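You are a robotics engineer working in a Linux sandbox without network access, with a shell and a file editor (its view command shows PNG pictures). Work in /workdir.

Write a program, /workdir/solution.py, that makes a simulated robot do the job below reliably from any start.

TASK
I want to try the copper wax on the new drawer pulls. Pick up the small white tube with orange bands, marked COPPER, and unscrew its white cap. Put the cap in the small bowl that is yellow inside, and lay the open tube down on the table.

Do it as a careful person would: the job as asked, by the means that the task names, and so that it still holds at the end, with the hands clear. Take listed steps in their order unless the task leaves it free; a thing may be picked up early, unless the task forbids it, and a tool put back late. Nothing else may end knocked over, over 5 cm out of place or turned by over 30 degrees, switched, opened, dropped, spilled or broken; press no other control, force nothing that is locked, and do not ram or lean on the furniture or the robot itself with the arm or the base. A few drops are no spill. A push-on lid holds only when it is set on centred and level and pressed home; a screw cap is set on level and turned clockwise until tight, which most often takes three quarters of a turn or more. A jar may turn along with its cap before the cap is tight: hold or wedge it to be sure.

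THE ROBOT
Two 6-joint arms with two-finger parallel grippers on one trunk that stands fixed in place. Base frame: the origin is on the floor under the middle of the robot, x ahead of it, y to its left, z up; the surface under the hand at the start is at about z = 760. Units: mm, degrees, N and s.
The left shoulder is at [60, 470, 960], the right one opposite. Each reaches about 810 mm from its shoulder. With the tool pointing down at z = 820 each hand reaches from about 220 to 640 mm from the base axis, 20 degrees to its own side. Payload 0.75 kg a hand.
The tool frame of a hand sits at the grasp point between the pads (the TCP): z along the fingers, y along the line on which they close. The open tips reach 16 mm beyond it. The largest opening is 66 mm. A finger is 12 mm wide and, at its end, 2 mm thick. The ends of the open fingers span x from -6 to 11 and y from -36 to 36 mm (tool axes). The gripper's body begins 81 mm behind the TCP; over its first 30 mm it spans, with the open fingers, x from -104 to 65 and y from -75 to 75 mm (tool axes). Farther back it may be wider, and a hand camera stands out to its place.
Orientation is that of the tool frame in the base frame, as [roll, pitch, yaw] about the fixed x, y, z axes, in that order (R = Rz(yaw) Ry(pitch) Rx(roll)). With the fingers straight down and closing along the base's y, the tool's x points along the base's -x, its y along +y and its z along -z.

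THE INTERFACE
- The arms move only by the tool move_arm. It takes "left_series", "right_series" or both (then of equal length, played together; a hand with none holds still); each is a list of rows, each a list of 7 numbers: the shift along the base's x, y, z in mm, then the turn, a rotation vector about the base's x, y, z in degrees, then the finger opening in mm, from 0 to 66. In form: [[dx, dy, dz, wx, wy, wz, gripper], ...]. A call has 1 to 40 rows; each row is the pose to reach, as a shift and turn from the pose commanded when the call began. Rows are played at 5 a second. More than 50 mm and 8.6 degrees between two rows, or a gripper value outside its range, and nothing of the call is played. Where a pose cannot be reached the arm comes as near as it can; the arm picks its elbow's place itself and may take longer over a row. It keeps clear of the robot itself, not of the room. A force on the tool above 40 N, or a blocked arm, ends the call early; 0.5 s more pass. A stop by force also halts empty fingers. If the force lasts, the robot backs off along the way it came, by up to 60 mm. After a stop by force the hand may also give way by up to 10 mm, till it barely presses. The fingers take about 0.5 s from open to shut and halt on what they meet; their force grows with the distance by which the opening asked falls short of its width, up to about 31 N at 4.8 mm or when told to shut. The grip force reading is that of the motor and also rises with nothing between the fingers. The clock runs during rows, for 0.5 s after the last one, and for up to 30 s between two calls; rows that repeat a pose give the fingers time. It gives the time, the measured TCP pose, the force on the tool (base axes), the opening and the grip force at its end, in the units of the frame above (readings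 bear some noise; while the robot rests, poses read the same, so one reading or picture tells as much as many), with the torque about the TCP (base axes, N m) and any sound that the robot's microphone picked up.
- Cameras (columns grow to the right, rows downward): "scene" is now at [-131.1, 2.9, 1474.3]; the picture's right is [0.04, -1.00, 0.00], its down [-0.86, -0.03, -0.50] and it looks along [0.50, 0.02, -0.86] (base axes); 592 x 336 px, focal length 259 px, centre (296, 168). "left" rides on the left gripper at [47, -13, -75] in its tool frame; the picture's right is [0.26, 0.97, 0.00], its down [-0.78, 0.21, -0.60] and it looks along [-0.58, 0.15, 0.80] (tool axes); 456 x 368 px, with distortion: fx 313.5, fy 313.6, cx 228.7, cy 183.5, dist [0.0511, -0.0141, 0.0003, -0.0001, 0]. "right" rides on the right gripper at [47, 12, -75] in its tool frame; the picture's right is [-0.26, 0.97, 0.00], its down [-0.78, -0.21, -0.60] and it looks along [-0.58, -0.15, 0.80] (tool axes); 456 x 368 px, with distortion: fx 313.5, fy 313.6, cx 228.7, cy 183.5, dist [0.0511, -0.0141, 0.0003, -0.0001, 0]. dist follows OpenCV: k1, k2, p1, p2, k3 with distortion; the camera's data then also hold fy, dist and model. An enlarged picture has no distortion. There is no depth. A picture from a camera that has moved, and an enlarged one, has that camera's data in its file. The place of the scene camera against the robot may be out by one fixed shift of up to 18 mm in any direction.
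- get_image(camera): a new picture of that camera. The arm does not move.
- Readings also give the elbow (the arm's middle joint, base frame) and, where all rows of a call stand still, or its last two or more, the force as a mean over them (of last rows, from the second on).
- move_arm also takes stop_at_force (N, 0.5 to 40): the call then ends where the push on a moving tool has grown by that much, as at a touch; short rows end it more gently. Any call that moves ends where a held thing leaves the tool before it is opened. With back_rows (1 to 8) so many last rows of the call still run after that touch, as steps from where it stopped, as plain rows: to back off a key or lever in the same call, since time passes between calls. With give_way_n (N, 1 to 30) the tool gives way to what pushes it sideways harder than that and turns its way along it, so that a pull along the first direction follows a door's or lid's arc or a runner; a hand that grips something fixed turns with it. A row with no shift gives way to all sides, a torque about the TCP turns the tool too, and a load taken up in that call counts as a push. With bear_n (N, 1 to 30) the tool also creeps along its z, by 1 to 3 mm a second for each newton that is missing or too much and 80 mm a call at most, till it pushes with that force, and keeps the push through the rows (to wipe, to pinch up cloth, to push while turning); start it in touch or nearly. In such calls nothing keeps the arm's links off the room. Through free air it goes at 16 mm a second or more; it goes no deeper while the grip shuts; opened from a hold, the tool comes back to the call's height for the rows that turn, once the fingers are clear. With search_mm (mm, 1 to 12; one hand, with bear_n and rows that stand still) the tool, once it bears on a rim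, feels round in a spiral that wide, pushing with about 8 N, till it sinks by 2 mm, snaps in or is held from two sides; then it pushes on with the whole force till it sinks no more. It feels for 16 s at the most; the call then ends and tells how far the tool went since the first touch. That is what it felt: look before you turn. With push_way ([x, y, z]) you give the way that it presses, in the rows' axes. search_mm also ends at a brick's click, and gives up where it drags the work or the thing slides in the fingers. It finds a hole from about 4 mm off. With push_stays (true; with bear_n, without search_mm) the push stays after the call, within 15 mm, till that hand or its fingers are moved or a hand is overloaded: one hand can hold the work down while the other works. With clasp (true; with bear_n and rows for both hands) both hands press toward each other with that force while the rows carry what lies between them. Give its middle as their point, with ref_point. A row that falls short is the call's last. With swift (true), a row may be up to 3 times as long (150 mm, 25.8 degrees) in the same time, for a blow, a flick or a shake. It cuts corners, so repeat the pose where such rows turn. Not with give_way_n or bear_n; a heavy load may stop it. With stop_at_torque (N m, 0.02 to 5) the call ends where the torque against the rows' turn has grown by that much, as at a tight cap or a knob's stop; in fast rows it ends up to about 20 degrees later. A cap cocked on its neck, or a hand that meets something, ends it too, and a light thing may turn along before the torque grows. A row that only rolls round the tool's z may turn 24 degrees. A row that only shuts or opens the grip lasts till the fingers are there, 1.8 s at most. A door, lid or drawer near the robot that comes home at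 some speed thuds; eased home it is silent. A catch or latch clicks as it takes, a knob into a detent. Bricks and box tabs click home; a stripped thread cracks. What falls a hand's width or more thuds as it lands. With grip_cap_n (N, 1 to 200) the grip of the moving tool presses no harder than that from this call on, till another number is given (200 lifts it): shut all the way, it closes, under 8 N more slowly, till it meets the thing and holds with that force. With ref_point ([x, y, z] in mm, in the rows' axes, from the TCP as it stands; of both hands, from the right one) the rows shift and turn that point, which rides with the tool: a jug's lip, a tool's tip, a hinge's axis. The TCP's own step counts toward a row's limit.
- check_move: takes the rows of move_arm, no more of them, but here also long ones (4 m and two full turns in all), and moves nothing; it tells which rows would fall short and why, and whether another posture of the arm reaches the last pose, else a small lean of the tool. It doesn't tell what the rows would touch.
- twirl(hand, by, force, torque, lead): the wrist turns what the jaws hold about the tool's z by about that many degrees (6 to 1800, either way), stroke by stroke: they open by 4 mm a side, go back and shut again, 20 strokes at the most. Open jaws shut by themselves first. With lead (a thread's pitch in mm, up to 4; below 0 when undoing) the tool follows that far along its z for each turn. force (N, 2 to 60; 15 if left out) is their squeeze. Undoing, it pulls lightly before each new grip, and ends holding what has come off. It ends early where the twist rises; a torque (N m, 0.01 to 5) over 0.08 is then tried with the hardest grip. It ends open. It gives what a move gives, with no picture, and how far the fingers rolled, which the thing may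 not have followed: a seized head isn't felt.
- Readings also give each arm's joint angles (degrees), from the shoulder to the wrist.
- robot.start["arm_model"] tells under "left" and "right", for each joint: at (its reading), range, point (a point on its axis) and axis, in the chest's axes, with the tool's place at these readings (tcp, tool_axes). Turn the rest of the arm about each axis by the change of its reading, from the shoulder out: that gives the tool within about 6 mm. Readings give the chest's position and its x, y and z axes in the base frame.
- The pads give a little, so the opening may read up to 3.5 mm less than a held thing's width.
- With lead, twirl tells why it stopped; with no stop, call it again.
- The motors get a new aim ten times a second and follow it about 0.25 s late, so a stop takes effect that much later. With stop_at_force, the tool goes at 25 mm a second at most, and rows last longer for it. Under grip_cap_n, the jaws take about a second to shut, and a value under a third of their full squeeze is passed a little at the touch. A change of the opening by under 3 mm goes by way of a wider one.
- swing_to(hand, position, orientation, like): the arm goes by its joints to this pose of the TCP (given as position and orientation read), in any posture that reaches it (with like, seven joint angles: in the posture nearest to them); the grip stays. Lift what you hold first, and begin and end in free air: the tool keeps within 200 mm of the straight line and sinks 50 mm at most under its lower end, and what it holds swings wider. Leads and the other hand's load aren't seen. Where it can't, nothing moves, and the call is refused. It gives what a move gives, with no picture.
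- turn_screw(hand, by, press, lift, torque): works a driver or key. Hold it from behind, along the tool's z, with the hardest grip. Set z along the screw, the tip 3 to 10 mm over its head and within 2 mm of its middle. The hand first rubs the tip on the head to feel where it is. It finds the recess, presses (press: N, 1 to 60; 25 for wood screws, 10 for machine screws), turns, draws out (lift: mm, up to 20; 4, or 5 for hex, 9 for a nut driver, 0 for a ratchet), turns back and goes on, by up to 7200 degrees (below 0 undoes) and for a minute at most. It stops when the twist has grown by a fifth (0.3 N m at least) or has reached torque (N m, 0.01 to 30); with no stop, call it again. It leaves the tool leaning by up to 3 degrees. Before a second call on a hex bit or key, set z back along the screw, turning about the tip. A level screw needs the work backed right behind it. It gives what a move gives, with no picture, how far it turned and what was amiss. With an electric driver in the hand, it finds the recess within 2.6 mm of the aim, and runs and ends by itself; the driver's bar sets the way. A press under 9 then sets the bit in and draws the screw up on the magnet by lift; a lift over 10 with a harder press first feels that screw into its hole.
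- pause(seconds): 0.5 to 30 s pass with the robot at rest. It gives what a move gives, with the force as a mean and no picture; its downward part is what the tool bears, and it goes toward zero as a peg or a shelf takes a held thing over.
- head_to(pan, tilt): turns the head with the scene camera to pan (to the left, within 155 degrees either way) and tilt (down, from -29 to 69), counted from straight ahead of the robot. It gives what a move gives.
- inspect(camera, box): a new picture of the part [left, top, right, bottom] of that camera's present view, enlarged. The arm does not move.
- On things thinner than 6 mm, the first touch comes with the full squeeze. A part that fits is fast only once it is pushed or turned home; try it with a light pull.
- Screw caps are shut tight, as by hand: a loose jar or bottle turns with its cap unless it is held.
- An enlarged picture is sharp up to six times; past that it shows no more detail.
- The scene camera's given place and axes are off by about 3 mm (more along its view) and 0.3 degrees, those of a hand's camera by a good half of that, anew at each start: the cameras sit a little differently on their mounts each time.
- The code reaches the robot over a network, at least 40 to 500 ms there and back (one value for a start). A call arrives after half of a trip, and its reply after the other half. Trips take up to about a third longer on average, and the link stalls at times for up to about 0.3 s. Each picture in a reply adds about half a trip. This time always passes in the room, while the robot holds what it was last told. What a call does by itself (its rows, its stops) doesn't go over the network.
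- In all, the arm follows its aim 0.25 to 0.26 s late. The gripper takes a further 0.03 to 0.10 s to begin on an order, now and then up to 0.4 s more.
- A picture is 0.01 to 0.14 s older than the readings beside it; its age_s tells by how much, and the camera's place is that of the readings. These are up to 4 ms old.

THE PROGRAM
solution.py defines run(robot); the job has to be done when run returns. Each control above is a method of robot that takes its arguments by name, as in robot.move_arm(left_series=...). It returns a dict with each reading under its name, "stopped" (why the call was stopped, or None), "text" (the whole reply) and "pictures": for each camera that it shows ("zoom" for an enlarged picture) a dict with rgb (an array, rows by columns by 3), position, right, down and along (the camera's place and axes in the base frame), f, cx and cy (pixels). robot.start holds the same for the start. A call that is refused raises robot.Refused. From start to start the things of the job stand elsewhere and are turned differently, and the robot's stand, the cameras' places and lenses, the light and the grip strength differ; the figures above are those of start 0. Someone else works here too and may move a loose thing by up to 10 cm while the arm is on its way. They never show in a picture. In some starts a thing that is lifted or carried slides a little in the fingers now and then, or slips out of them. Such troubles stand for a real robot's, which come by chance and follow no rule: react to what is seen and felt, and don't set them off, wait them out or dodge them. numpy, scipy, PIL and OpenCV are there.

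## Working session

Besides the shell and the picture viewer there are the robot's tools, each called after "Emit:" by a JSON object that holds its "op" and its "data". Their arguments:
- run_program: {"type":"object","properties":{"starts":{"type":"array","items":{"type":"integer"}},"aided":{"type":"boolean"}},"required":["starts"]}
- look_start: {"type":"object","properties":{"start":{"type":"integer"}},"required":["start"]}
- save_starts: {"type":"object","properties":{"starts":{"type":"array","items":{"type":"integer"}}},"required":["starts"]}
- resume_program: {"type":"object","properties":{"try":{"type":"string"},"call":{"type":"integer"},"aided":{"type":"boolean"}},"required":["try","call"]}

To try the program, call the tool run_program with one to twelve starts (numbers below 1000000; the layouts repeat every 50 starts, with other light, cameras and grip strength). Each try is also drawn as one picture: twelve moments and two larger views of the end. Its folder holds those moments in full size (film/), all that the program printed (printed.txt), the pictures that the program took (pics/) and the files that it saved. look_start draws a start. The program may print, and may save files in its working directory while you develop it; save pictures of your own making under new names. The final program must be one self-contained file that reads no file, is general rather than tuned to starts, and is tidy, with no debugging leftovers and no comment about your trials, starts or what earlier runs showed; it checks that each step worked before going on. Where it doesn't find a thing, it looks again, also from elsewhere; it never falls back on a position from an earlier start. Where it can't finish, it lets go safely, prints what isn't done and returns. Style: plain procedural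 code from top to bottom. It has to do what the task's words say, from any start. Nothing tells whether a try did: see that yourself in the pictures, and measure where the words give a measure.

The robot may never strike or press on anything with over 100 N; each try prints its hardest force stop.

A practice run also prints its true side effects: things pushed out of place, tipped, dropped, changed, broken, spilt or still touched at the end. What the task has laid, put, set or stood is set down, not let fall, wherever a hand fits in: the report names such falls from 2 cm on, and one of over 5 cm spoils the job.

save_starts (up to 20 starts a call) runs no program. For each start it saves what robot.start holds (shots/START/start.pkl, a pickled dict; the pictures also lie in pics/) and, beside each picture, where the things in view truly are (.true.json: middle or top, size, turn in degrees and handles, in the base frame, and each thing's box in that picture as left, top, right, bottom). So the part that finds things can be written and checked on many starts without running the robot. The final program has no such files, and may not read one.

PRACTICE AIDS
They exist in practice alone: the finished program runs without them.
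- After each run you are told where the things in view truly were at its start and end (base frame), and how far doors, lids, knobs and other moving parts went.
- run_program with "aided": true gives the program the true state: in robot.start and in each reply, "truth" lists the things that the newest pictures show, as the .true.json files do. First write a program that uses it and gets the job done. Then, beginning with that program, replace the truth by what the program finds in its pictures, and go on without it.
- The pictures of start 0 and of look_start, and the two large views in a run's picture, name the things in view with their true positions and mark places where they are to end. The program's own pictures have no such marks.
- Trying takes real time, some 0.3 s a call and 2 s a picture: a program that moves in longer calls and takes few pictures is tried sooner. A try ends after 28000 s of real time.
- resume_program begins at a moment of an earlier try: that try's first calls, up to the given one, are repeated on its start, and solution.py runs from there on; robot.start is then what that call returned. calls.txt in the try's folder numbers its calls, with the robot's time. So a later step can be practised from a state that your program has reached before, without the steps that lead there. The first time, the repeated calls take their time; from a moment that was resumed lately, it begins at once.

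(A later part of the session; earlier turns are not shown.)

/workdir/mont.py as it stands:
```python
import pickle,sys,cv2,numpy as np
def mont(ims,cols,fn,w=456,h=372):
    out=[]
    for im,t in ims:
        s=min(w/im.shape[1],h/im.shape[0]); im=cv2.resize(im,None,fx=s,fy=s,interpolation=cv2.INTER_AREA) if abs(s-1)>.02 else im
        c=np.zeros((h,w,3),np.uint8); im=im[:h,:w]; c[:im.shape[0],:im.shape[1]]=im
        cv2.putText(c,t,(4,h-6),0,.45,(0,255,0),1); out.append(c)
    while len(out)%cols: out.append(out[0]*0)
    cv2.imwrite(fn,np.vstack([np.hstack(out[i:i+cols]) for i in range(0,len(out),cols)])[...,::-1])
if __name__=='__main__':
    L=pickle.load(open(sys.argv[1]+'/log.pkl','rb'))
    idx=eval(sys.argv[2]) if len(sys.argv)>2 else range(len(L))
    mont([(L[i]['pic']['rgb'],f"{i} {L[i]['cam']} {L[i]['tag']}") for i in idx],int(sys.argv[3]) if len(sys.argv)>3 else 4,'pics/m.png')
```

```bash
cd /workdir && cat src/e_job.py src/dev.py; cat view.py; ls runs | tail -20
```

```text
# ---------------------------------------------------------------- the job

# Squeeze in N: more than about 8 N presses wax out of the tube once its cap is loose.
FIRM, GENTLE, HARDEST = 18.0, 6.0, 200.0
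STROKE_FROM, STROKE_TO = -150.0, 160.0
CAP_IN_FINGERS = 11.0


def tube_force():
    return FIRM if job["cap"] == "on the tube" and job["strokes"] == 0 else GENTLE


def check_cap(robot):
    """See whether the tube in the right hand has its cap on."""
    place, axes = carried("right")
    picture = close_up(robot, "right", SHUT_TUBE, place, axes, 12)
    shut, opened = (fit_shape(picture, shape, place, axes, 1.0, 1.0)[2][END_PART] for shape in (SHUT_TUBE, OPEN_TUBE))
    held["right"]["shape"] = SHUT_TUBE if shut > opened else OPEN_TUBE
    if job["cap"] != "in the bowl":
        job["cap"] = "on the tube" if shut > opened else "off"


def fetch_tube(robot):
    """Get the tube into the right hand, moving it nearer first if that hand cannot grip it well where it lies."""
    shape = SHUT_TUBE if job["cap"] == "on the tube" else OPEN_TUBE
    place, axes = find(robot, shape)
    job["view"], job["tube"] = table_view(robot, "scene"), place
    job["spot"] = free_spot(job["view"], place, job["bowl"], BENCH)
    job["picks"] += 1
    if plan_grip("right", shape, place, axes, None, 0)[0] > (15 if job["picks"] < 3 else 3):
        hand = min(SHOULDER, key=lambda side: plan_grip(side, shape, place, axes, job["spot"], 0)[0])
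        take(robot, hand, shape, place, axes, tube_force(), bound_for=job["spot"])
        axes = set_down(robot, hand, job["spot"])[1]
        place, axes = job["spot"] + UP * shape["height"], lying(axes[:, 0])
    take(robot, "right", shape, place, axes, tube_force())
    if job["strokes"]:
        check_cap(robot)


def hold_out_tube(robot):
    """Hold the tube over the free spot with its cap pointing up towards the left shoulder."""
    seen = check_held(robot, "right")
    along = held["right"]["axes"][:, 0]
    if not seen or angle_between(along, [1, 0, 0]) > 25 or np.linalg.norm(held["right"]["place"] - [-12, 0, 8]) > 12:
        set_down(robot, "right", job["spot"])
        raise Trouble("the tube sat badly in the hand")
    place = job["spot"] + UP * 110
    side = unit(np.cross(UP, SHOULDER["left"] - place))
    way = turn(side, -55) @ level(SHOULDER["left"] - place)
    move(robot, "right", place, frame(way, side) @ frame(along, np.array([0.0, -1.0, 0.0])).T, within=20)
    check_held(robot, "right")


def cap_grip_pose(place, axes, back):
    tool = frame(-axes[:, 0], -UP)
    return place + axes[:, 0] * (CAP_END - CAP_IN_FINGERS + TIP + back) + tool[:, 0] * 25 * (back > 20), tool


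def close_in_on_cap(robot, place, axes, steps):
    """Bring the open left fingers round the cap, in line with the tube; returns the tube's pose as that hand sees it."""
    for step, back in enumerate(steps + [0, 0, 0, 0]):
        move(robot, "left", *cap_grip_pose(place, axes, back), within=4 if back > 20 else 1.5)
        angles = (0, -5, 5, -10, 10) if back > 20 else (0,)
        cap = place + axes[:, 0] * 35
        turns = [turn(axes[:, 1], a) @ turn(axes[:, 2], b) for a in angles for b in angles]
        place, axes = look(robot, "left", SHUT_TUBE, [(cap + t @ (place - cap), t @ axes) for t in turns],
                           30 if back > 20 else 15, least=0.35, give_degrees=5 if back > 20 else 0.5)
        if step >= len(steps) and np.linalg.norm(cap_grip_pose(place, axes, 0)[0] - pose("left")[0]) < 2:
            return place, axes
    raise Trouble("the left hand does not settle on the cap")


def roll_left_wrist(robot, to):
    command(robot, "left", np.append(commanded["left"][:5], to), swing=12)


def cap_comes_away(robot):
    """Pull lightly on the cap and tell whether it leaves the tube; if not, take the pull off again."""
    before = commanded["left"]
    out = -pose("left")[1][:, 2]
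    check_held(robot, "right")
    apart = pose("left")[0] - carried("right")[0]
    shift(robot, "left", out * 10, step=3)
    check_held(robot, "right")
    if (pose("left")[0] - carried("right")[0] - apart) @ out > 4.5:
        return True
    command(robot, "left", before)
    return False


def note_cap_in_left_hand():
    tcp, tool = pose("left")
    note_held("left", LOOSE_CAP, tcp + tool[:, 2] * (TIP - CAP_IN_FINGERS + (CAP_END - CAP_BASE) / 2), tool @ UPRIGHT)
    job["cap"] = "off"


def unscrew(robot):
    """Turn the cap anticlockwise with the left wrist, stroke by stroke, until it comes away."""
    hold_out_tube(robot)
    opening["left"] = 36
    place, axes = close_in_on_cap(robot, *carried("right"), [35, 16])
    for stroke in range(5):
        straight = commanded["left"][5]
        note_held("left", SHUT_TUBE, place, axes)
        roll_left_wrist(robot, STROKE_FROM)
        if not 11 < set_fingers(robot, "left", 0, HARDEST) < 17:
            raise Trouble("the left hand has missed the cap")
        job["strokes"] += 1
        roll_left_wrist(robot, STROKE_TO)
        set_fingers(robot, "right", 0, GENTLE)
        if cap_comes_away(robot):
            break
        set_fingers(robot, "left", 30)
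        roll_left_wrist(robot, straight)
        place, axes = close_in_on_cap(robot, place, axes, [])
    else:
        job["strokes"] = 0
        set_fingers(robot, "right", 0, FIRM)
        raise Trouble("the cap does not come off")
    shift(robot, "left", -pose("left")[1][:, 2] * 35, step=6)
    check_held(robot, "right")
    check_cap(robot)
    if job["cap"] != "off":
        raise Trouble("the cap is still on the tube")
    note_cap_in_left_hand()
    check_held(robot, "left")


def fetch_cap(robot):
    """Pick up the cap from where it has fallen."""
    place, axes = find(robot, LOOSE_CAP)
    take(robot, "left", LOOSE_CAP, place, axes, FIRM, bound_for=job["bowl"])


def release_pose(bowl):
    """The pose in which the left hand holds the cap just over the bottom of the bowl."""
    for lean in range(0, -37, -4):
        tool = tilted(SHOULDER["left"] - bowl, lean, 0)
        tcp = bowl + UP * (BOWL_FLOOR - BOWL_HEIGHT + LOOSE_CAP["height"] + 3) - tool @ held["left"]["place"]
        if reachable("left", tcp, tool, 5):
            return tcp, tool
    raise Trouble("the left hand cannot reach the bowl")


def put_cap_in_bowl(robot):
    park(robot, "right")
    bowl, axes = job["bowl"], UPRIGHT
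    tcp, tool = release_pose(bowl)
    travel(robot, "left", backed_off(tcp, tool, 120), tool)
    for back in (65, 0):
        bowl, axes = look(robot, "left", BOWL, [(bowl, axes)], 40, least=0.4, give_degrees=3)
        tcp, tool = release_pose(bowl)
        move(robot, "left", within_reach("left", backed_off(tcp, tool, back), tool), tool, within=3, step=12)
    ahead = yellow(robot.get_image(camera="left")["pictures"]["left"])
    print("    yellow", ahead[:len(ahead) // 4].mean())
    if ahead[:len(ahead) // 4].mean() < 0.3:
        raise Trouble("the bowl is not under the cap")
    check_held(robot, "left")
    place = carried("left")[0]
    let_go(robot, "left", 26)
    move(robot, "left", within_reach("left", backed_off(tcp, tool, 70), tool), tool)
    job["bowl"] = look(robot, "left", BOWL, [(bowl, axes)], 40, least=0.4, give_degrees=3)[0]
    cap = look(robot, "left", LOOSE_CAP, poses_on_table(LOOSE_CAP, place, None), 35)[0]
    if np.linalg.norm((cap - job["bowl"])[:2]) > 45:
        raise Trouble("the cap is not in the bowl")
    job["cap"] = "in the bowl"
    park(robot, "left")


def lay_tube_down(robot):
    job["spot"] = free_spot(job["view"], job["tube"], job["bowl"], job["spot"])
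    axes = set_down(robot, "right", job["spot"])[1]
    if abs(axes[2, 0]) > 0.4:
        raise Trouble("the tube does not lie flat")
    job["tube laid"] = True
    park(robot, "right")


def take_stock(robot):
    """After a trouble: find out what each hand still holds, and get both hands clear."""
    readings.update(robot.pause(seconds=1))
    for hand in SHOULDER:
        if not grips_something(hand):
            held[hand] = None
    left_has_tube = held["left"] and held["left"]["shape"] is not LOOSE_CAP
    if left_has_tube and held["right"]:
        check_held(robot, "right")
        if np.linalg.norm(carried("left")[0] - carried("right")[0]) < 25:
            held["left"], left_has_tube = None, False
    for hand in SHOULDER:
        if not held[hand] and np.linalg.norm(pose(hand)[0] - parked(hand)[0]) > 25:
            let_go(robot, hand, 36)
            park(robot, hand)
    if left_has_tube:
        roll_left_wrist(robot, 0)
        if job["strokes"] and not check_held(robot, "left"):
            note_cap_in_left_hand()
        else:
            set_down(robot, "left", job["spot"])
    for hand in ("right", "left"):
        park(robot, hand)
    if held["right"] and check_held(robot, "right") and job["strokes"]:
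        check_cap(robot)


def work(robot):
    """Do whatever is still to be done."""
    job["bowl"] = find(robot, BOWL)[0]
    while not job["tube laid"]:
        if job["cap"] == "off" and held["left"]:
            put_cap_in_bowl(robot)
        elif job["cap"] == "off":
            fetch_cap(robot)
        elif not held["right"]:
            fetch_tube(robot)
        elif job["cap"] == "on the tube":
            unscrew(robot)
        else:
            lay_tube_down(robot)


def give_up(robot):
    """Set down whatever is in the hands and say what is left undone."""
    for hand, aside in (("right", 0), ("left", 70)):
        try:
            if held[hand] and grips_something(hand):
                set_down(robot, hand, job["spot"] + [0, aside, 0])
            held[hand] = None
            park(robot, hand)
        except (Trouble, robot.Refused) as trouble:
            print("While letting go:", trouble)
    if job["cap"] == "on the tube":
        print("Not done: the cap is not unscrewed.")
    if job["cap"] != "in the bowl":
        print("Not done: the cap is not in the bowl.")
    if not job["tube laid"]:
        print("Not done: the open tube is not known to be laid down.")


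def run(robot):
    readings.update(robot.start)
    note_cameras(robot.start)
    for hand in SHOULDER:
        swing(robot, hand, *parked(hand))
    for attempt in range(12):
        try:
            if attempt:
                take_stock(robot)
            work(robot)
            print("Done: the cap is in the bowl and the open tube lies on the table.")
            return
        except (Trouble, robot.Refused) as trouble:
            print("Trouble:", trouble)
    give_up(robot)

# ================= development hooks
import pickle, time
np.set_printoptions(precision=1, suppress=True, linewidth=170)
LOG=[]
def truth(r,name):
    for x in r.get('truth') or []:
        if x['name']==name: return x
_locate=locate
def locate(picture,shape,guesses,radius,*a,**k):
    t=time.time(); out=_locate(picture,shape,guesses,radius,*a,**k)
    name=[n for n,v in globals().items() if v is shape][0]
    LOG.append(dict(pic=picture,shape=name,guesses=guesses,radius=radius,a=a,k=k,out=out,t=readings.get('t'),read={k:v for k,v in readings.items() if k not in('pictures','text')}))
    print('  see',len(LOG)-1,name,out[0],'ax',np.round(out[1][:,0]*100),'d',out[0]-guesses[0][0],'q',np.round(np.array(out[2])*100),'%.1fs'%(time.time()-t))
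    return out
def snap(robot,cam,box=None):
    p=robot.inspect(camera=cam,box=box)['pictures']['zoom'] if box else robot.get_image(camera=cam)['pictures'][cam]
    LOG.append(dict(pic=p,shape=None,t=readings.get('t'))); return p
_move=move
def move(robot,hand,place,axes,*a,**k):
    n=CALLS[0]
    try: _move(robot,hand,place,axes,*a,**k)
    finally:
        p,R=pose(hand); print('t=%.0f'%readings['t'],hand,np.round(place),'err',p-place,turn_between(axes,R),'F',readings[hand+'_wrist_force'],'open',readings[hand+'_opening'],readings[hand+'_grip_force'],'calls',CALLS[0]-n)
CALLS=[0]
_play=play
def play(robot,hand,path,**k):
    CALLS[0]+=1; s=_play(robot,hand,path,**k)
    ex=[l for l in readings['text'].split('\n') if not l.startswith(('t:','left_','right_','chest','head')) and 'joints allow' not in l]
    if ex or s: print('   !!',s,ex)
    return s
_run=run
def run(robot):
    import sys,io
    so=sys.stdout; sys.stdout=buf=io.StringIO()
    try: _run(robot)
    finally:
        sys.stdout=so; pickle.dump(LOG,open('log.pkl','wb')); open('trace.txt','w').write(buf.getvalue())
        print('\n'.join(l[:150] for l in buf.getvalue().split('\n') if l and not l.startswith(('  ','t'+'='))))
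def _wrap(name,show):
    f=globals()[name]
    def g(*a,**k):
        out=f(*a,**k); print('   ',name,show(out,*a,**k)); return out
    globals()[name]=g
_wrap('plan_grip',lambda o,h,*a:(h,round(float(o[0]),1),o[1]))
_wrap('free_spot',lambda o,*a:o)
_wrap('set_fingers',lambda o,r,h,w,force=None:(h,w,force,o,readings[h+'_grip_force']))
_wrap('check_held',lambda o,r,h:'%s %s %s %s %s'%(o,h,held[h]['place'],held[h]['axes'][:,0]*100,held[h]['axes'][:,1]*100))
_wrap('cap_comes_away',lambda o,r:o)
_wrap('check_cap',lambda o,*a:job['cap'])
_fit=fit_shape
def fit_shape(picture,shape,place,axes,a,b):
    out=_fit(picture,shape,place,axes,a,b)
    if a==1.0:
        LOG.append(dict(pic=picture,shape=[n for n,v in globals().items() if v is shape][0],out=out,t=readings.get('t'))); print('  capfit',len(LOG)-1,np.round(np.array(out[2])*100))
    return out
_ts=take_stock
def take_stock(robot):
    print('   STOCK t',readings['t'],job['cap'],{h:held[h] and held[h]['shape']['name'] for h in held}); snap(robot,'left'); snap(robot,'right'); _ts(robot)
import sys,pickle
exec(open('src/a_arm.py').read()); exec(open('src/b_see.py').read())
from mont import mont
def draw(e,out=None):
    im=e['pic']['rgb'].copy()
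    if e['shape']:
        p,R,q=(out or e['out'])[:3]; pts,n,k=visible_edges(e['pic'],globals()[e['shape']],p,R,5)
        if len(pts):
            for u,kk in zip(project(e['pic'],pts@R.T+p),k): cv2.circle(im,(int(u[0]),int(u[1])),1,[(0,255,0),(255,0,255),(0,0,255)][kk],-1)
        return im,f"{e['shape']} t{e['t']} {np.round(q,2)}"
    return im,f"t{e['t']}"
if __name__=='__main__':
    import glob
    L=pickle.load(open(glob.glob(f'runs/{sys.argv[1]}*')[0]+'/log.pkl','rb'))
    idx=eval(sys.argv[2]) if len(sys.argv)>2 else range(len(L))
    mont([(lambda a,b:(a,f'{i} '+b))(*draw(L[i])) for i in idx],int(sys.argv[3]) if len(sys.argv)>3 else 4,'pics/m.png')
017_start36
018_start14
018_start15
018_start29
018_start3
019_start36
019_start4
019_start7
020_start0
020_start1
020_start10
020_start11
020_start12
020_start2
020_start3
020_start5
020_start6
020_start7
020_start8
020_start9
```

```bash
cd /workdir && cut -c1-190 runs/020_start0/trace.txt | head -120; ls runs/020_start0 runs/020_start0/film
```

```text
  see 0 BOWL [464.1 211.7 818.7] ax [ -2.  -0. 100.] d [-4.6 -3.7 13.7] q [83.  0.  0.] 0.6s
  see 1 SHUT_TUBE [463.8  14.5 778.4] ax [-71.  69.  12.] d [-9.8  0.6 11.4] q [100. 100.  95.] 1.2s
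    free_spot [420.6 -59.4 760. ]
    plan_grip ('right', inf, None)
    plan_grip ('left', 3.0, (0, -12, 0))
    plan_grip ('right', inf, None)
    plan_grip ('left', 3.0, (0, -12, 0))
t=17 left [427.  60. 854.] err [-0.9  2.2 -2.5] [0.1 0.1 0.2] F [-13.5, 15.9, 1.1] open 36.0 0.0 calls 1
  see 2 SHUT_TUBE [461.4  32.7 766.3] ax [-76.  64.  15.] d [-11.9  18.   -0.7] q [100. 100. 100.] 0.9s
    plan_grip ('left', 4.0, (0, -16, 0))
t=21 left [430.  59. 811.] err [1.5 0.1 2.3] [-0.1 -0.2 -0.3] F [5.6, -7.2, 0.0] open 36.0 0.1 calls 2
  see 3 SHUT_TUBE [462.   30.9 765.5] ax [-76.  64.  14.] d [ 0.6 -1.8 -0.8] q [100. 100.  95.] 4.7s
t=25 left [443.  47. 789.] err [-0.7  0.6  0. ] [ 0.1  0.3 -0.2] F [-0.9, -0.3, 0.1] open 36.0 0.2 calls 2
  see 4 SHUT_TUBE [462.   29.5 765.2] ax [-76.  64.  14.] d [ 0.1 -1.4 -0.3] q [ 99. 100. 100.] 2.3s
t=33 left [451.  39. 776.] err [ 0.4 -0.5  1.5] [-0.   0.   0.2] F [-3.7, 3.3, 0.8] open 35.9 0.1 calls 6
  see 5 SHUT_TUBE [461.8  28.9 765.5] ax [-75.  64.  14.] d [-0.2 -0.6  0.3] q [100. 100. 100.] 0.9s
    set_fingers ('left', 0, 18.0, 20.4, 17.6)
  see 6 TUBE_BODY [463.2  28.6 763.6] ax [-77.  63.  12.] d [ 1.4 -0.3 -1.9] q [57.  0. 99.] 2.5s
    check_held True left [-9.9 -0.9 18.1] [ 91.9  -1.2 -39.5] [  3.7 -99.2  11.7]
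t=40 left [453.  39. 850.] err [-0.8  1.  -6.5] [ 0.9  0.7 -0.1] F [-0.7, 0.9, -9.3] open 20.4 17.1 calls 1
  see 7 TUBE_BODY [460.6  30.8 831.6] ax [-76.  64.  14.] d [-1.6  1.   3. ] q [45.  0. 98.] 1.3s
    check_held True left [-8.9 -1.2 14.7] [ 92.1  -0.2 -38.9] [  4.5 -99.3  11.1]
t=43 left [412. -50. 850.] err [-0.9  2.7 -1.8] [0.5 0.1 0.2] F [-18.3, 28.9, -1.5] open 20.4 17.2 calls 1
t=45 left [412. -50. 809.] err [0.5 0.2 0. ] [ 0.  -0.1  0.1] F [3.2, -4.2, 4.7] open 20.4 17.9 calls 1
  see 8 TUBE_BODY [423.1 -60.2 795.4] ax [-77.  63.  11.] d [ 1.9 -1.1 -2.4] q [55.  0. 98.] 1.1s
    check_held True left [-10.3  -0.8  17.6] [ 92.5  -1.1 -38. ] [  3.6 -99.2  11.9]
t=48 left [410. -49. 790.] err [ 1.5 -0.1  1.1] [-0.1 -0.2  0. ] F [4.9, -6.9, 5.6] open 20.4 17.3 calls 1
t=54 left [410. -49. 782.] err [ 0.6 -0.3  0.6] [ 0.1 -0.1  0.1] F [-7.3, 11.5, -1.5] open 20.4 17.2 calls 4
    set_fingers ('left', 36.0, None, 35.6, 0.1)
t=57 left [403. -44. 819.] err [-0.4  1.9 -3.5] [ 0.2  0.2 -0.1] F [7.1, -9.3, -5.6] open 35.6 0.1 calls 1
t=59 left [372. -17. 846.] err [-0.1  0.4 -1.5] [-0.1  0.1 -0.3] F [14.0, -22.2, -3.6] open 35.6 0.0 calls 1
  see 9 SHUT_TUBE [419.3 -54.7 766.9] ax [-76.  63.  15.] d [-2.   5.   1.4] q [100. 100.  69.] 1.2s
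t=66 left [ 300.  400. 1000.] err [ 1.  -1.2  0.7] [-0.  -0.4 -0.4] F [12.8, -5.4, 1.9] open 35.6 0.0 calls 1
    plan_grip ('right', 0.0, (0, 12, 0))
t=71 right [401. -43. 868.] err [ 0.9 -2.   0.8] [-0.3  0.1 -0. ] F [-14.6, -15.4, -1.2] open 36.2 0.0 calls 1
  see 10 SHUT_TUBE [419.4 -61.2 767.3] ax [-72.  69.  11.] d [-1.3 -1.8  0.3] q [100. 100.  94.] 0.9s
    plan_grip ('right', 0.0, (0, 12, 0))
t=74 right [407. -49. 820.] err [-0.1  1.   1.8] [ 0.4 -0.1 -0.1] F [10.7, 9.4, 0.5] open 36.2 0.1 calls 2
  see 11 SHUT_TUBE [418.6 -60.6 766.5] ax [-72.  69.  11.] d [-0.7  0.5 -0.8] q [100. 100.  94.] 1.2s
t=80 right [409. -52. 793.] err [ 0.8  1.3 -1. ] [ 0.2 -0.3  0. ] F [4.3, 4.1, -0.2] open 36.2 0.1 calls 4
  see 12 SHUT_TUBE [418.1 -60.3 765.8] ax [-72.  68.  11.] d [-0.5  0.3 -0.7] q [100. 100.  98.] 0.6s
t=84 right [411. -53. 776.] err [-0.7 -0.4 -0.6] [0.4 0.  0.1] F [11.2, 10.3, 0.0] open 36.0 1.0 calls 3
  see 13 SHUT_TUBE [418.1 -60.2 765.6] ax [-72.  68.  11.] d [ 0.   0.1 -0.2] q [100. 100.  97.] 1.0s
    set_fingers ('right', 0, 18.0, 20.4, 17.2)
  see 14 TUBE_BODY [417.8 -60.4 766. ] ax [-72.  68.  11.] d [-0.3 -0.2  0.5] q [68.  0. 98.] 0.6s
    check_held True right [-11.9   0.3   9.1] [99.5  0.5 10.3] [ -0.6 -99.4  10.8]
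t=91 right [410. -54. 850.] err [-0.3 -0.7 -4.9] [-0.5  0.5 -0.1] F [2.6, 2.5, -8.7] open 20.4 17.1 calls 1
  see 15 TUBE_BODY [416.9 -61.7 833.3] ax [-72.  69.  11.] d [-0.6 -0.6 -0.4] q [68.  0. 96.] 0.8s
    check_held True right [-12.   -0.5   9.5] [99.5  0.5 10.4] [ -0.6 -99.5  10.3]
  see 16 TUBE_BODY [417.1 -61.4 834. ] ax [-72.  69.  11.] d [0.2 0.3 0.7] q [73.  0. 97.] 0.9s
    check_held True right [-11.8  -0.1   8.9] [99.5  0.5 10.2] [ -0.5 -99.5  10. ]
t=97 right [421. -59. 870.] err [-0.3 -1.   0.3] [-0.4 -0.6  0.1] F [1.1, 0.1, -1.4] open 20.4 16.7 calls 2
  see 17 TUBE_BODY [418.8 -58.1 855.2] ax [-33.  48.  81.] d [-0.5  0.8 -0.5] q [ 71.   0. 100.] 0.7s
    check_held True right [-11.8  -0.1   9.9] [99.5  0.4 10.3] [ -0.7 -99.4  10.6]
t=103 left [379.  -1. 909.] err [ 0.3  0.5 -0.5] [0.4 0.1 0.1] F [-3.6, 5.5, -2.4] open 35.6 0.0 calls 2
  see 18 SHUT_TUBE [424.3 -57.5 853.7] ax [-31.  44.  84.] d [ 5.5  0.7 -1.4] q [ 71.  96. 100.] 1.6s
t=108 left [404. -29. 909.] err [ 0.3 -0.2  0.5] [0.4 0.2 0.1] F [-4.6, 8.6, -2.9] open 35.6 0.0 calls 3
  see 19 SHUT_TUBE [422.3 -57.8 855.1] ax [-32.  44.  84.] d [-2.  -0.3  1.4] q [ 74. 100.  92.] 0.5s
t=112 left [407. -36. 897.] err [ 0.1 -0.8 -0.4] [ 0.  -0.1  0.1] F [-6.0, 9.8, -3.9] open 35.6 0.0 calls 3
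  see 20 SHUT_TUBE [422.8 -58.8 855.1] ax [-31.  44.  84.] d [ 0.5 -1.  -0. ] q [ 71.  93. 100.] 0.3s
    set_fingers ('left', 0, 200.0, 14.0, 31.0)
    set_fingers ('right', 0, 6.0, 20.5, 7.3)
  see 21 TUBE_BODY [420.5 -59.8 855.7] ax [-34.  47.  82.] d [-0.  -0.1  0.3] q [72.  0. 98.] 1.1s
    check_held True right [-11.5  -0.2   9.7] [99.6 -0.7  9.3] [ -1.8 -99.3  11.9]
t=131 left [406. -32. 906.] err [ 0.4 -1.3 -7.4] [0.6 0.4 0.1] F [15.0, -23.3, -5.1] open 14.0 30.6 calls 1
  see 22 TUBE_BODY [417.4 -56.2 856.5] ax [-34.  47.  82.] d [-0.1  0.  -0.3] q [70.  0. 99.] 1.4s
    check_held True right [-11.8  -0.2   9.9] [99.5 -0.6  9.7] [ -1.8 -99.3  12. ]
    cap_comes_away False
    set_fingers ('left', 30, None, 29.9, 0.0)
t=144 left [407. -37. 897.] err [ 0.9 -0.7  0.2] [-0.2 -0.3  0.3] F [-1.9, 2.0, -1.9] open 29.9 0.1 calls 4
  see 23 SHUT_TUBE [421.8 -56.8 857.1] ax [-31.  40.  86.] d [-1.  2.  2.] q [72. 91. 96.] 0.2s
t=146 left [406. -37. 900.] err [ 0.   0.9 -0.6] [ 0.2 -0.1  0.3] F [3.6, -7.2, -0.6] open 29.9 0.1 calls 2
  see 24 SHUT_TUBE [422.3 -56.8 857.1] ax [-32.  40.  86.] d [ 0.5 -0.   0. ] q [74. 95. 96.] 0.3s
    set_fingers ('left', 0, 200.0, 14.0, 30.7)
    set_fingers ('right', 0, 6.0, 20.5, 6.8)
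  see 25 TUBE_BODY [419.  -57.3 855. ] ax [-31.  38.  87.] d [ 0.   0.4 -0.7] q [49.  0. 90.] 0.9s
    check_held True right [-12.2   0.   10.6] [100.   -2.5  -1.6] [ -2.2 -98.8  15. ]
t=166 left [405. -33. 910.] err [ 0.9 -1.   0.1] [-0.1  0.2  0.1] F [12.4, -20.1, -3.2] open 14.0 31.0 calls 1
  see 26 TUBE_BODY [421.1 -58.7 859.2] ax [-32.  40.  86.] d [ 2.1 -1.4  4.2] q [67.  0. 91.] 1.1s
    check_held True right [-9.8  1.   6.4] [100.   -2.1   0.5] [ -2.1 -99.   13.7]
    cap_comes_away True
t=169 left [395. -20. 940.] err [1.1 0.2 1.2] [ 0.  -0.1  0. ] F [12.7, -19.2, -1.1] open 14.0 31.1 calls 1
  see 27 TUBE_BODY [419.4 -57.8 855.3] ax [-33.  43.  84.] d [-2.   1.1 -4. ] q [55.  0. 99.] 2.1s
    check_held True right [-12.3  -0.   10.2] [99.9 -2.2  4.3] [ -2.8 -98.7  15.7]
  capfit 28 [54.  0. 94.]
  capfit 29 [57. 83. 95.]
    check_cap off
    check_held True left [ 0.  -0.  11.6] [  0.  -0. 100.] [  0. 100.  -0.]
t=173 right [ 421. -190.  870.] err [ 0.3 -0.4 -4.2] [-0.5  0.1  0.1] F [13.9, 6.1, -8.9] open 20.5 6.7 calls 1
t=179 left [434. 241. 909.] err [ 0.6 -1.2 -0.7] [-0.4  0.1  0.1] F [11.3, -8.2, -3.6] open 14.0 30.8 calls 1
  see 30 BOWL [463.2 232.8 806.4] ax [  2.  -2. 100.] d [-12.1  17.1   0.4] q [66.  0.  0.] 0.2s
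t=182 left [441. 246. 854.] err [ 1.  -1.1  2.4] [-0.3 -0.7 -0.3] F [6.7, -5.3, 0.5] open 14.0 30.5 calls 2
  see 31 BOWL [464.3 231.  805.8] ax [  2.  -1. 100.] d [ 1.1 -1.8 -0.6] q [68.  0.  0.] 0.2s
t=186 left [464. 231. 788.] err [-0.9  0.1 -1. ] [-0.2 -0.2 -0.1] F [2.4, -1.9, 0.1] open 14.0 31.2 calls 2
    yellow 0.9761632341723875
    check_held True left [ 0.  -0.  11.6] [  0.  -0. 100.] [  0. 100.  -0.]
    set_fingers ('left', 26, None, 26.0, 0.0)
t=190 left [463. 231. 822.] err [-1.3 -0.  -2.8] [ 0.1  0.6 -0.1] F [-1.2, -0.9, -8.3] open 26.0 0.1 calls 1
t=192 left [440. 245. 858.] err [ 1.  -0.2 -0.3] [-0.2 -0.1 -0.1] F [15.9, -9.3, -4.3] open 26.0 0.1 calls 1
  see 32 BOWL [464.  231.3 805.6] ax [  1.  -2. 100.] d [-0.3  0.3 -0.2] q [70.  0.  0.] 0.2s
  see 33 LOOSE_CAP [460.2 233.9 772.9] ax [ -4.   1. 100.] d [-3.3  2.9 -2.9] q [80.  0.  0.] 1.4s
t=197 left [ 300.  400. 1000.] err [ 1.  -0.1  1.6] [ 0.1 -0.2 -0.4] F [12.9, -4.7, 2.2] open 26.0 0.1 calls 1
    free_spot [420.6 -59.4 760. ]
t=201 right [415. -51. 850.] err [1.6 0.3 0.4] [ 0.2 -0.1 -0.1] F [-14.8, -16.9, 0.0] open 20.5 7.0 calls 1
t=203 right [415. -51. 810.] err [-1.  -0.2 -0. ] [0.  0.1 0. ] F [-7.5, -9.3, 3.1] open 20.5 6.8 calls 1
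  see 34 TUBE_BODY [419.6 -58.  802.5] ax [-58.  80.  14.] d [0.  1.5 4.2] q [75.  0. 91.] 0.8s
    check_held True right [-10.5   0.9   6.2] [100.   -2.1   0.5] [ -2.2 -98.9  14.5]
t=206 right [415. -52. 786.] err [-1.   0.7  1.6] [-0.1  0.2  0. ] F [0.0, -0.1, 5.3] open 20.5 6.7 calls 1
t=210 right [415. -52. 778.] err [ 0.3  1.4 -0.3] [ 0.5 -0.   0.2] F [-3.8, -5.1, -1.4] open 20.4 6.0 calls 3
    set_fingers ('right', 36.0, None, 36.1, 0.0)
t=215 right [418. -55. 812.] err [ 0.6  1.1 -2.5] [ 0.1 -0.3 -0. ] F [7.0, 7.7, -7.2] open 36.1 0.0 calls 1
t=216 right [404. -36. 856.] err [-0.  -0.7 -2.3] [ 0.  -0.   0.1] F [0.9, 0.6, -8.0] open 36.1 0.1 calls 1
  see 35 OPEN_TUBE [422.6 -60.8 767.4] ax [-58.  81.  11.] d [ 1.7 -2.8  1.9] q [100.  54.  93.] 1.0s
t=222 right [ 300. -400. 1000.] err [2.1 0.8 2. ] [ 0.1 -0.2 -0.3] F [13.1, 4.7, 0.8] open 36.1 0.1 calls 1
Done: the cap is in the bowl and the open tube lies on the table.
runs/020_start0:
calls.txt
film
film.png
log.pkl
pics
printed.txt
solution.py
trace.txt

runs/020_start0/film:
00_0s.png
01_12s.png
02_30s.png
03_43s.png
04_59s.png
05_79s.png
06_97s.png
07_116s.png
08_141s.png
09_160s.png
10_190s.png
11_222s.png
```

```bash
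cd /workdir && cut -c1-190 runs/020_start1/trace.txt | head -130
```

```text
  see 0 BOWL [390.9  61.5 815. ] ax [ -1.   0. 100.] d [ 0.9 -5.7 10. ] q [80.  0.  0.] 0.2s
  see 1 SHUT_TUBE [505.2 -82.3 768.6] ax [-71.  69.  12.] d [-1.6  0.9  1.6] q [100. 100. 100.] 3.3s
    free_spot [420.6 -84.4 760. ]
    plan_grip ('right', 4.0, (0, 4, 0))
    plan_grip ('right', 4.0, (0, 4, 0))
t=17 right [477. -56. 865.] err [-2.3 -2.6  0.2] [-0.1  0.1  0.2] F [-22.8, -21.7, -1.3] open 36.4 0.1 calls 1
  see 2 SHUT_TUBE [517.8 -81.4 770.8] ax [-71.  70.   7.] d [11.2  1.1  3.8] q [ 81. 100.  99.] 1.1s
    plan_grip ('right', 8.0, (0, 12, -4))
t=20 right [503. -72. 825.] err [-1.4 -1.7 -1.3] [-0.4  0.3 -0.1] F [21.7, 15.6, 0.3] open 36.4 0.0 calls 2
  see 3 SHUT_TUBE [514.8 -79.  767.6] ax [-72.  69.   8.] d [-3.   2.4 -3.2] q [100. 100.  95.] 2.4s
t=24 right [505. -72. 795.] err [ 0.2 -0.   0.1] [-0.  -0.2  0. ] F [-16.6, -12.6, -1.6] open 36.4 0.1 calls 2
  see 4 SHUT_TUBE [514.4 -76.8 767.3] ax [-72.  69.   8.] d [-0.3  2.2 -0.3] q [100. 100.  98.] 1.6s
t=26 right [507. -71. 779.] err [-0.1 -0.5 -0.4] [ 0.  -0.1 -0.1] F [15.0, 10.6, -1.6] open 36.4 0.1 calls 2
  see 5 SHUT_TUBE [514.4 -75.6 767.3] ax [-72.  69.   8.] d [-0.   1.3  0.1] q [100. 100. 100.] 0.9s
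    set_fingers ('right', 0, 18.0, 20.8, 15.9)
  see 6 TUBE_BODY [512.1 -77.5 767.1] ax [-72.  69.   8.] d [-2.4 -1.9 -0.2] q [ 75.   0. 100.] 0.6s
    check_held True right [-10.    0.8   6.7] [99.1  0.9 13. ] [  1.4 -99.9  -3.8]
t=33 right [505. -73. 850.] err [ 1.  -0.5 -1.7] [-0.4  0.1 -0.1] F [7.5, 5.2, 2.1] open 0.0 13.8 calls 1
Trouble: the right hand was stopped: stopped in row 10 (right hand): the held thing left the tool; the commanded pose is now the measured one
   STOCK t 33.2 on the tube {'left': None, 'right': 'tube'}
    set_fingers ('right', 36, None, 36.0, 0.1)
t=39 right [507. -82. 882.] err [2.  2.1 7.5] [ 0.6 -0.5 -0.2] F [-2.2, 0.4, -9.5] open 36.0 0.0 calls 1
t=44 right [ 300. -400. 1000.] err [ 3.6  2.3 14.4] [1.5 0.1 0.3] F [13.2, 5.0, 5.5] open 36.0 0.0 calls 1
  see 9 BOWL [390.8  61.5 815.1] ax [ -1.   0. 100.] d [ 1.  -5.8 10.1] q [81.  0.  0.] 1.0s
  see 10 SHUT_TUBE [ 521.6 -104.6  766.2] ax [-66.  74.  12.] d [ 1.   0.7 -0.8] q [ 99. 100. 100.] 2.4s
    free_spot [420.6 -84.4 760. ]
    plan_grip ('right', 0.0, (0, 12, 0))
    plan_grip ('right', 0.0, (0, 12, 0))
t=57 right [502. -87. 868.] err [-0.1  1.5 12.9] [ 0.4 -1.  -0.1] F [-14.3, -11.8, 0.3] open 36.0 0.1 calls 1
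  see 11 SHUT_TUBE [ 530.5 -104.4  769.6] ax [-67.  74.   8.] d [9.6 0.1 2.6] q [100. 100.  95.] 1.1s
    plan_grip ('right', 6.0, (0, 8, -2))
t=61 right [515. -90. 822.] err [1.1 1.2 2.3] [ 0.2 -0.3 -0.2] F [-14.7, -11.3, -5.1] open 36.0 0.0 calls 3
  see 12 SHUT_TUBE [ 529.8 -100.5  769.1] ax [-67.  74.   8.] d [-0.7  3.9 -0.6] q [100. 100.  95.] 0.8s
t=66 right [519. -90. 796.] err [-0.6 -0.8 -2. ] [ 0.1 -0.1  0.1] F [14.5, 10.1, -1.8] open 36.0 0.2 calls 3
  see 13 SHUT_TUBE [529.1 -98.6 767.9] ax [-67.  73.   8.] d [-0.8  1.9 -1.1] q [100. 100. 100.] 0.9s
t=70 right [522. -91. 779.] err [-0.4  0.2 -0. ] [0.1 0.  0.2] F [13.2, 9.4, -2.2] open 36.0 0.2 calls 3
  see 14 SHUT_TUBE [529.3 -97.7 767.8] ax [-67.  73.   8.] d [ 0.2  0.9 -0.2] q [100. 100. 100.] 1.0s
    set_fingers ('right', 0, 18.0, 19.7, 16.1)
  see 15 TUBE_BODY [528.6 -98.3 767.1] ax [-68.  73.   6.] d [-0.8 -0.7 -0.7] q [66.  0. 96.] 0.6s
    check_held True right [-12.1   0.6   9. ] [99.7  0.   7.8] [  1.9 -97.1 -23.7]
t=76 right [519. -92. 850.] err [  1.    1.2 -14.5] [-0.1  0.2 -0.2] F [9.9, 6.6, 3.5] open 0.0 0.0 calls 1
Trouble: the right hand was stopped: stopped in row 9 (right hand): the held thing left the tool; the commanded pose is now the measured one
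   STOCK t 75.6 on the tube {'left': None, 'right': 'tube'}
    set_fingers ('right', 36, None, 36.1, 0.0)
t=81 right [519. -98. 870.] err [ 0.9  2.2 -2.5] [-0.1  0.3  0.3] F [6.2, 4.2, -6.3] open 36.1 0.0 calls 1
t=86 right [ 300. -400. 1000.] err [5.7 3.8 8.6] [1.  1.1 0.3] F [13.4, 5.1, 3.3] open 36.1 0.0 calls 1
  see 18 BOWL [390.8  61.5 815.1] ax [ -1.   0. 100.] d [ 0.9 -5.8 10.1] q [81.  0.  0.] 0.5s
  see 19 SHUT_TUBE [ 513.  -109.7  768.6] ax [-68.  72.  12.] d [-0.8  1.1  1.6] q [100. 100. 100.] 0.7s
    free_spot [420.6 -84.4 760. ]
    plan_grip ('right', 0.0, (0, 12, 0))
    plan_grip ('right', 0.0, (0, 12, 0))
t=98 right [497. -91. 868.] err [-1.4  0.7  3.7] [-0.1  0.2  0. ] F [-24.3, -19.3, -1.2] open 36.1 0.1 calls 1
  see 20 SHUT_TUBE [ 523.7 -109.4  769.7] ax [-69.  72.   8.] d [9.2 0.6 2.7] q [100. 100.  96.] 0.6s
    plan_grip ('right', 0.0, (0, 12, 0))
t=101 right [512. -97. 823.] err [0.2 1.3 2.9] [ 0.2 -0.2  0.2] F [-14.6, -11.2, -3.7] open 36.1 0.0 calls 2
  see 21 SHUT_TUBE [ 523.3 -106.2  768.6] ax [-69.  72.   8.] d [-0.4  3.1 -1.1] q [100. 100.  95.] 0.5s
t=109 right [514. -97. 795.] err [1.  1.6 3.3] [ 0.3 -0.3 -0.1] F [-13.7, -9.6, -2.0] open 36.1 0.2 calls 6
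  see 22 SHUT_TUBE [ 522.9 -104.5  768.3] ax [-69.  71.   8.] d [-0.4  1.8 -0.3] q [100. 100.  95.] 0.6s
t=117 right [516. -97. 779.] err [-0.8  0.8  2.3] [-0.1 -0.1 -0.1] F [-14.8, -10.7, -2.2] open 36.1 0.0 calls 6
  see 23 SHUT_TUBE [ 523.  -103.4  767.9] ax [-70.  71.   8.] d [ 0.1  1.  -0.4] q [100. 100.  97.] 0.5s
    set_fingers ('right', 0, 18.0, 20.3, 15.7)
  see 24 TUBE_BODY [ 522.2 -103.7  767.4] ax [-70.  71.   7.] d [-0.8 -0.3 -0.5] q [86.  0. 99.] 0.6s
    check_held True right [-13.2   0.6   9.9] [99.1 -0.6 13.7] [ -1.4 -99.9   5.3]
t=124 right [513. -98. 850.] err [ 1.1 -0.3  1.5] [-0.2 -0.1 -0.2] F [10.0, 6.2, 1.8] open 0.2 16.1 calls 1
Trouble: the right hand was stopped: stopped in row 9 (right hand): the held thing left the tool; the commanded pose is now the measured one
   STOCK t 123.6 on the tube {'left': None, 'right': 'tube'}
    set_fingers ('right', 36, None, 36.0, 0.0)
t=130 right [ 511. -109.  887.] err [-0.3  2.9 -0.1] [-0.1  0.   0.2] F [17.3, 12.7, -4.7] open 36.0 0.0 calls 1
t=134 right [ 300. -400. 1000.] err [ 4.7  3.  11.3] [ 1.   0.8 -0. ] F [11.9, 4.3, 5.2] open 36.0 0.1 calls 1
  see 27 BOWL [390.9  61.5 815. ] ax [ -1.   0. 100.] d [ 1.  -5.8 10. ] q [81.  0.  0.] 0.2s
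  see 28 SHUT_TUBE [521.  -42.1 772. ] ax [-98. -15.   9.] d [-5.2  0.9  5. ] q [ 99. 100. 100.] 0.8s
    free_spot [420.6 -84.4 760. ]
    plan_grip ('right', inf, None)
    plan_grip ('left', inf, None)
    plan_grip ('right', 3.0, (0, -12, 0))
    plan_grip ('right', 3.0, (0, -12, 0))
t=148 right [461. -52. 853.] err [1.2 2.3 8. ] [0.8 0.5 0.3] F [-16.1, -18.7, 0.9] open 36.0 0.1 calls 1
  see 29 SHUT_TUBE [535.7 -39.7 771.1] ax [-99. -15.   8.] d [10.3  2.7  4.1] q [100. 100. 100.] 1.1s
    plan_grip ('right', 4.0, (0, -16, 0))
t=154 right [495. -46. 816.] err [-3.   0.3 -1.9] [0.1 0.9 0.7] F [2.5, 2.6, -2.6] open 36.0 0.1 calls 4
  see 30 SHUT_TUBE [535.2 -36.3 769.5] ax [-99. -15.   8.] d [-0.5  3.4 -1.6] q [100. 100. 100.] 0.7s
t=163 right [511. -40. 793.] err [-0.9 -0.8 -2.5] [-0.   0.1  0.2] F [11.8, 10.9, -2.1] open 36.0 0.1 calls 6
  see 31 SHUT_TUBE [534.6 -34.8 769.1] ax [-99. -15.   8.] d [-0.5  1.5 -0.4] q [100. 100. 100.] 1.3s
t=167 right [520. -37. 780.] err [0.8 1.  2.5] [ 0.1  0.  -0.4] F [-7.6, -7.4, -0.1] open 36.0 0.0 calls 3
  see 32 SHUT_TUBE [535.  -34.2 769.4] ax [-99. -15.   8.] d [0.3 0.6 0.3] q [100. 100. 100.] 0.5s
    set_fingers ('right', 0, 18.0, 19.1, 15.3)
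  see 33 TUBE_BODY [542.2 -33.2 763.2] ax [-99. -14.   1.] d [ 7.3  1.  -6.3] q [53.  0. 91.] 0.7s
    check_held True right [-15.1  -0.9  25. ] [ 95.7   0.6 -29.1] [ -9.9 -93.4 -34.3]
t=173 right [521. -36. 850.] err [ 1.1  0.9 -3.1] [-0.3  0.4 -0.1] F [8.2, 9.2, -6.6] open 18.9 14.3 calls 1
  see 34 TUBE_BODY [544.9 -32.4 825.2] ax [-99. -14.  -1.] d [ 1.7  0.  -1.8] q [54.  0. 93.] 1.0s
    check_held True right [-16.3  -1.1  27.2] [ 96.5   0.5 -26.3] [-10.  -91.8 -38.3]
t=176 right [399. -86. 850.] err [118.5  52.4  11.4] [ 1.1 -4.2 -0.3] F [-10.5, -11.3, 2.4] open 18.9 14.2 calls 1
Trouble: the right hand was stopped: stopped in row 3 (right hand): the force on the tool passed its limit at 40 N (the readings are from after the stop); the commanded pose is now the measu
   STOCK t 176.4 on the tube {'left': None, 'right': 'tube'}
   !! None ['stops so far: 1, the hardest at 40 N']
t=181 right [ 421. -190.  870.] err [ 2.8  0.2 -3.1] [-0.6 -0.4 -0.5] F [13.3, 12.7, -3.0] open 18.3 14.8 calls 1
  see 37 TUBE_BODY [ 447.3 -188.1  844.1] ax [-99. -15.  -2.] d [ 0.6 -0.2 -1.4] q [72.  0. 79.] 1.2s
    check_held True right [-16.4  -1.3  28.7] [ 96.4  -1.5 -26.6] [-14.2 -87.3 -46.7]
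  see 38 BOWL [390.9  61.5 815. ] ax [ -1.   0. 100.] d [ 0.7 -6.1 10. ] q [81.  0.  0.] 0.3s
  see 39 TUBE_BODY [ 447.5 -188.5  843.9] ax [-99. -15.  -2.] d [ 0.2 -0.4 -0.2] q [71.  0. 78.] 0.8s
    check_held True right [-16.5  -1.8  28.9] [ 96.4  -1.6 -26.5] [-14.3 -87.3 -46.5]
   !! None ['stops so far: 1, the hardest at 40 N']
t=188 right [399. -87. 850.] err [ 1.3 -1.3 -3.8] [-0.6 -0.8 -0.5] F [-11.2, -15.9, 0.2] open 18.3 15.0 calls 1
   !! None ['stops so far: 1, the hardest at 40 N']
t=189 right [399. -87. 828.] err [1.6 0.1 0.2] [-0.2 -0.7 -0.5] F [2.3, 3.5, 5.3] open 18.3 15.4 calls 1
  see 40 TUBE_BODY [422.9 -84.2 804. ] ax [-99. -14.   5.] d [0.3 0.3 0.2] q [71.  0. 78.] 1.1s
    check_held True right [-16.9  -1.5  28.8] [ 96.4  -1.7 -26.5] [-14.4 -87.2 -46.8]
   !! None ['stops so far: 1, the hardest at 40 N']
t=193 right [398. -87. 806.] err [ 0.2 -1.3 -0.2] [-0.1 -0.5 -0. ] F [2.0, 3.9, 4.8] open 18.3 15.1 calls 1
   !! None ['stops so far: 1, the hardest at 40 N']
   !! None ['stops so far: 1, the hardest at 40 N']
   !! None ['stops so far: 1, the hardest at 40 N']
t=196 right [398. -87. 798.] err [ 2.1 -0.5  0.1] [-0.1 -0.6 -0.5] F [4.1, 4.6, 0.7] open 18.3 14.9 calls 3
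   !! None ['stops so far: 1, the hardest at 40 N']
    set_fingers ('right', 36.0, None, 36.2, 0.1)
   !! None ['stops so far: 1, the hardest at 40 N']
t=200 right [393. -91. 832.] err [ 1.4 -0.  -4.8] [-0.7 -0.3 -0.2] F [11.0, 12.4, -7.0] open 36.2 0.1 calls 1
   !! None ['stops so far: 1, the hardest at 40 N']
t=202 right [354. -98. 865.] err [ 2.7 -0.7 -2.7] [-0.3 -0.5 -0.6] F [10.7, 14.8, -5.2] open 36.2 0.1 calls 1
  see 41 SHUT_TUBE [417.7 -86.2 770.7] ax [-99.  -7.   7.] d [-5.3 -1.   1.3] q [100. 100. 100.] 1.1s
Trouble: the tube sat badly in the hand
   STOCK t 201.5 on the tube {'left': None, 'right': None}
   !! None ['stops so far: 1, the hardest at 40 N']
    set_fingers ('right', 36, None, 36.2, 0.0)
   !! None ['stops so far: 1, the hardest at 40 N']
t=208 right [ 349. -102.  897.] err [ 2.1 -0.8 -2.1] [-0.4 -0.  -0.2] F [2.4, -0.3, -8.9] open 36.2 0.1 calls 1
   !! None ['stops so far: 1, the hardest at 40 N']
t=212 right [ 300. -400. 1000.] err [3.1 0.3 2.9] [-0.2 -0.1 -0.6] F [13.3, 5.1, 1.1] open 36.2 0.0 calls 1
  see 44 BOWL [391.   61.5 814.9] ax [ -1.   0. 100.] d [ 1.  -5.9  9.9] q [81.  0.  0.] 0.3s
  see 45 SHUT_TUBE [402.2 -88.8 773.8] ax [-99.  -6.   9.] d [-4.9  1.3  6.8] q [100. 100. 100.] 1.0s
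```

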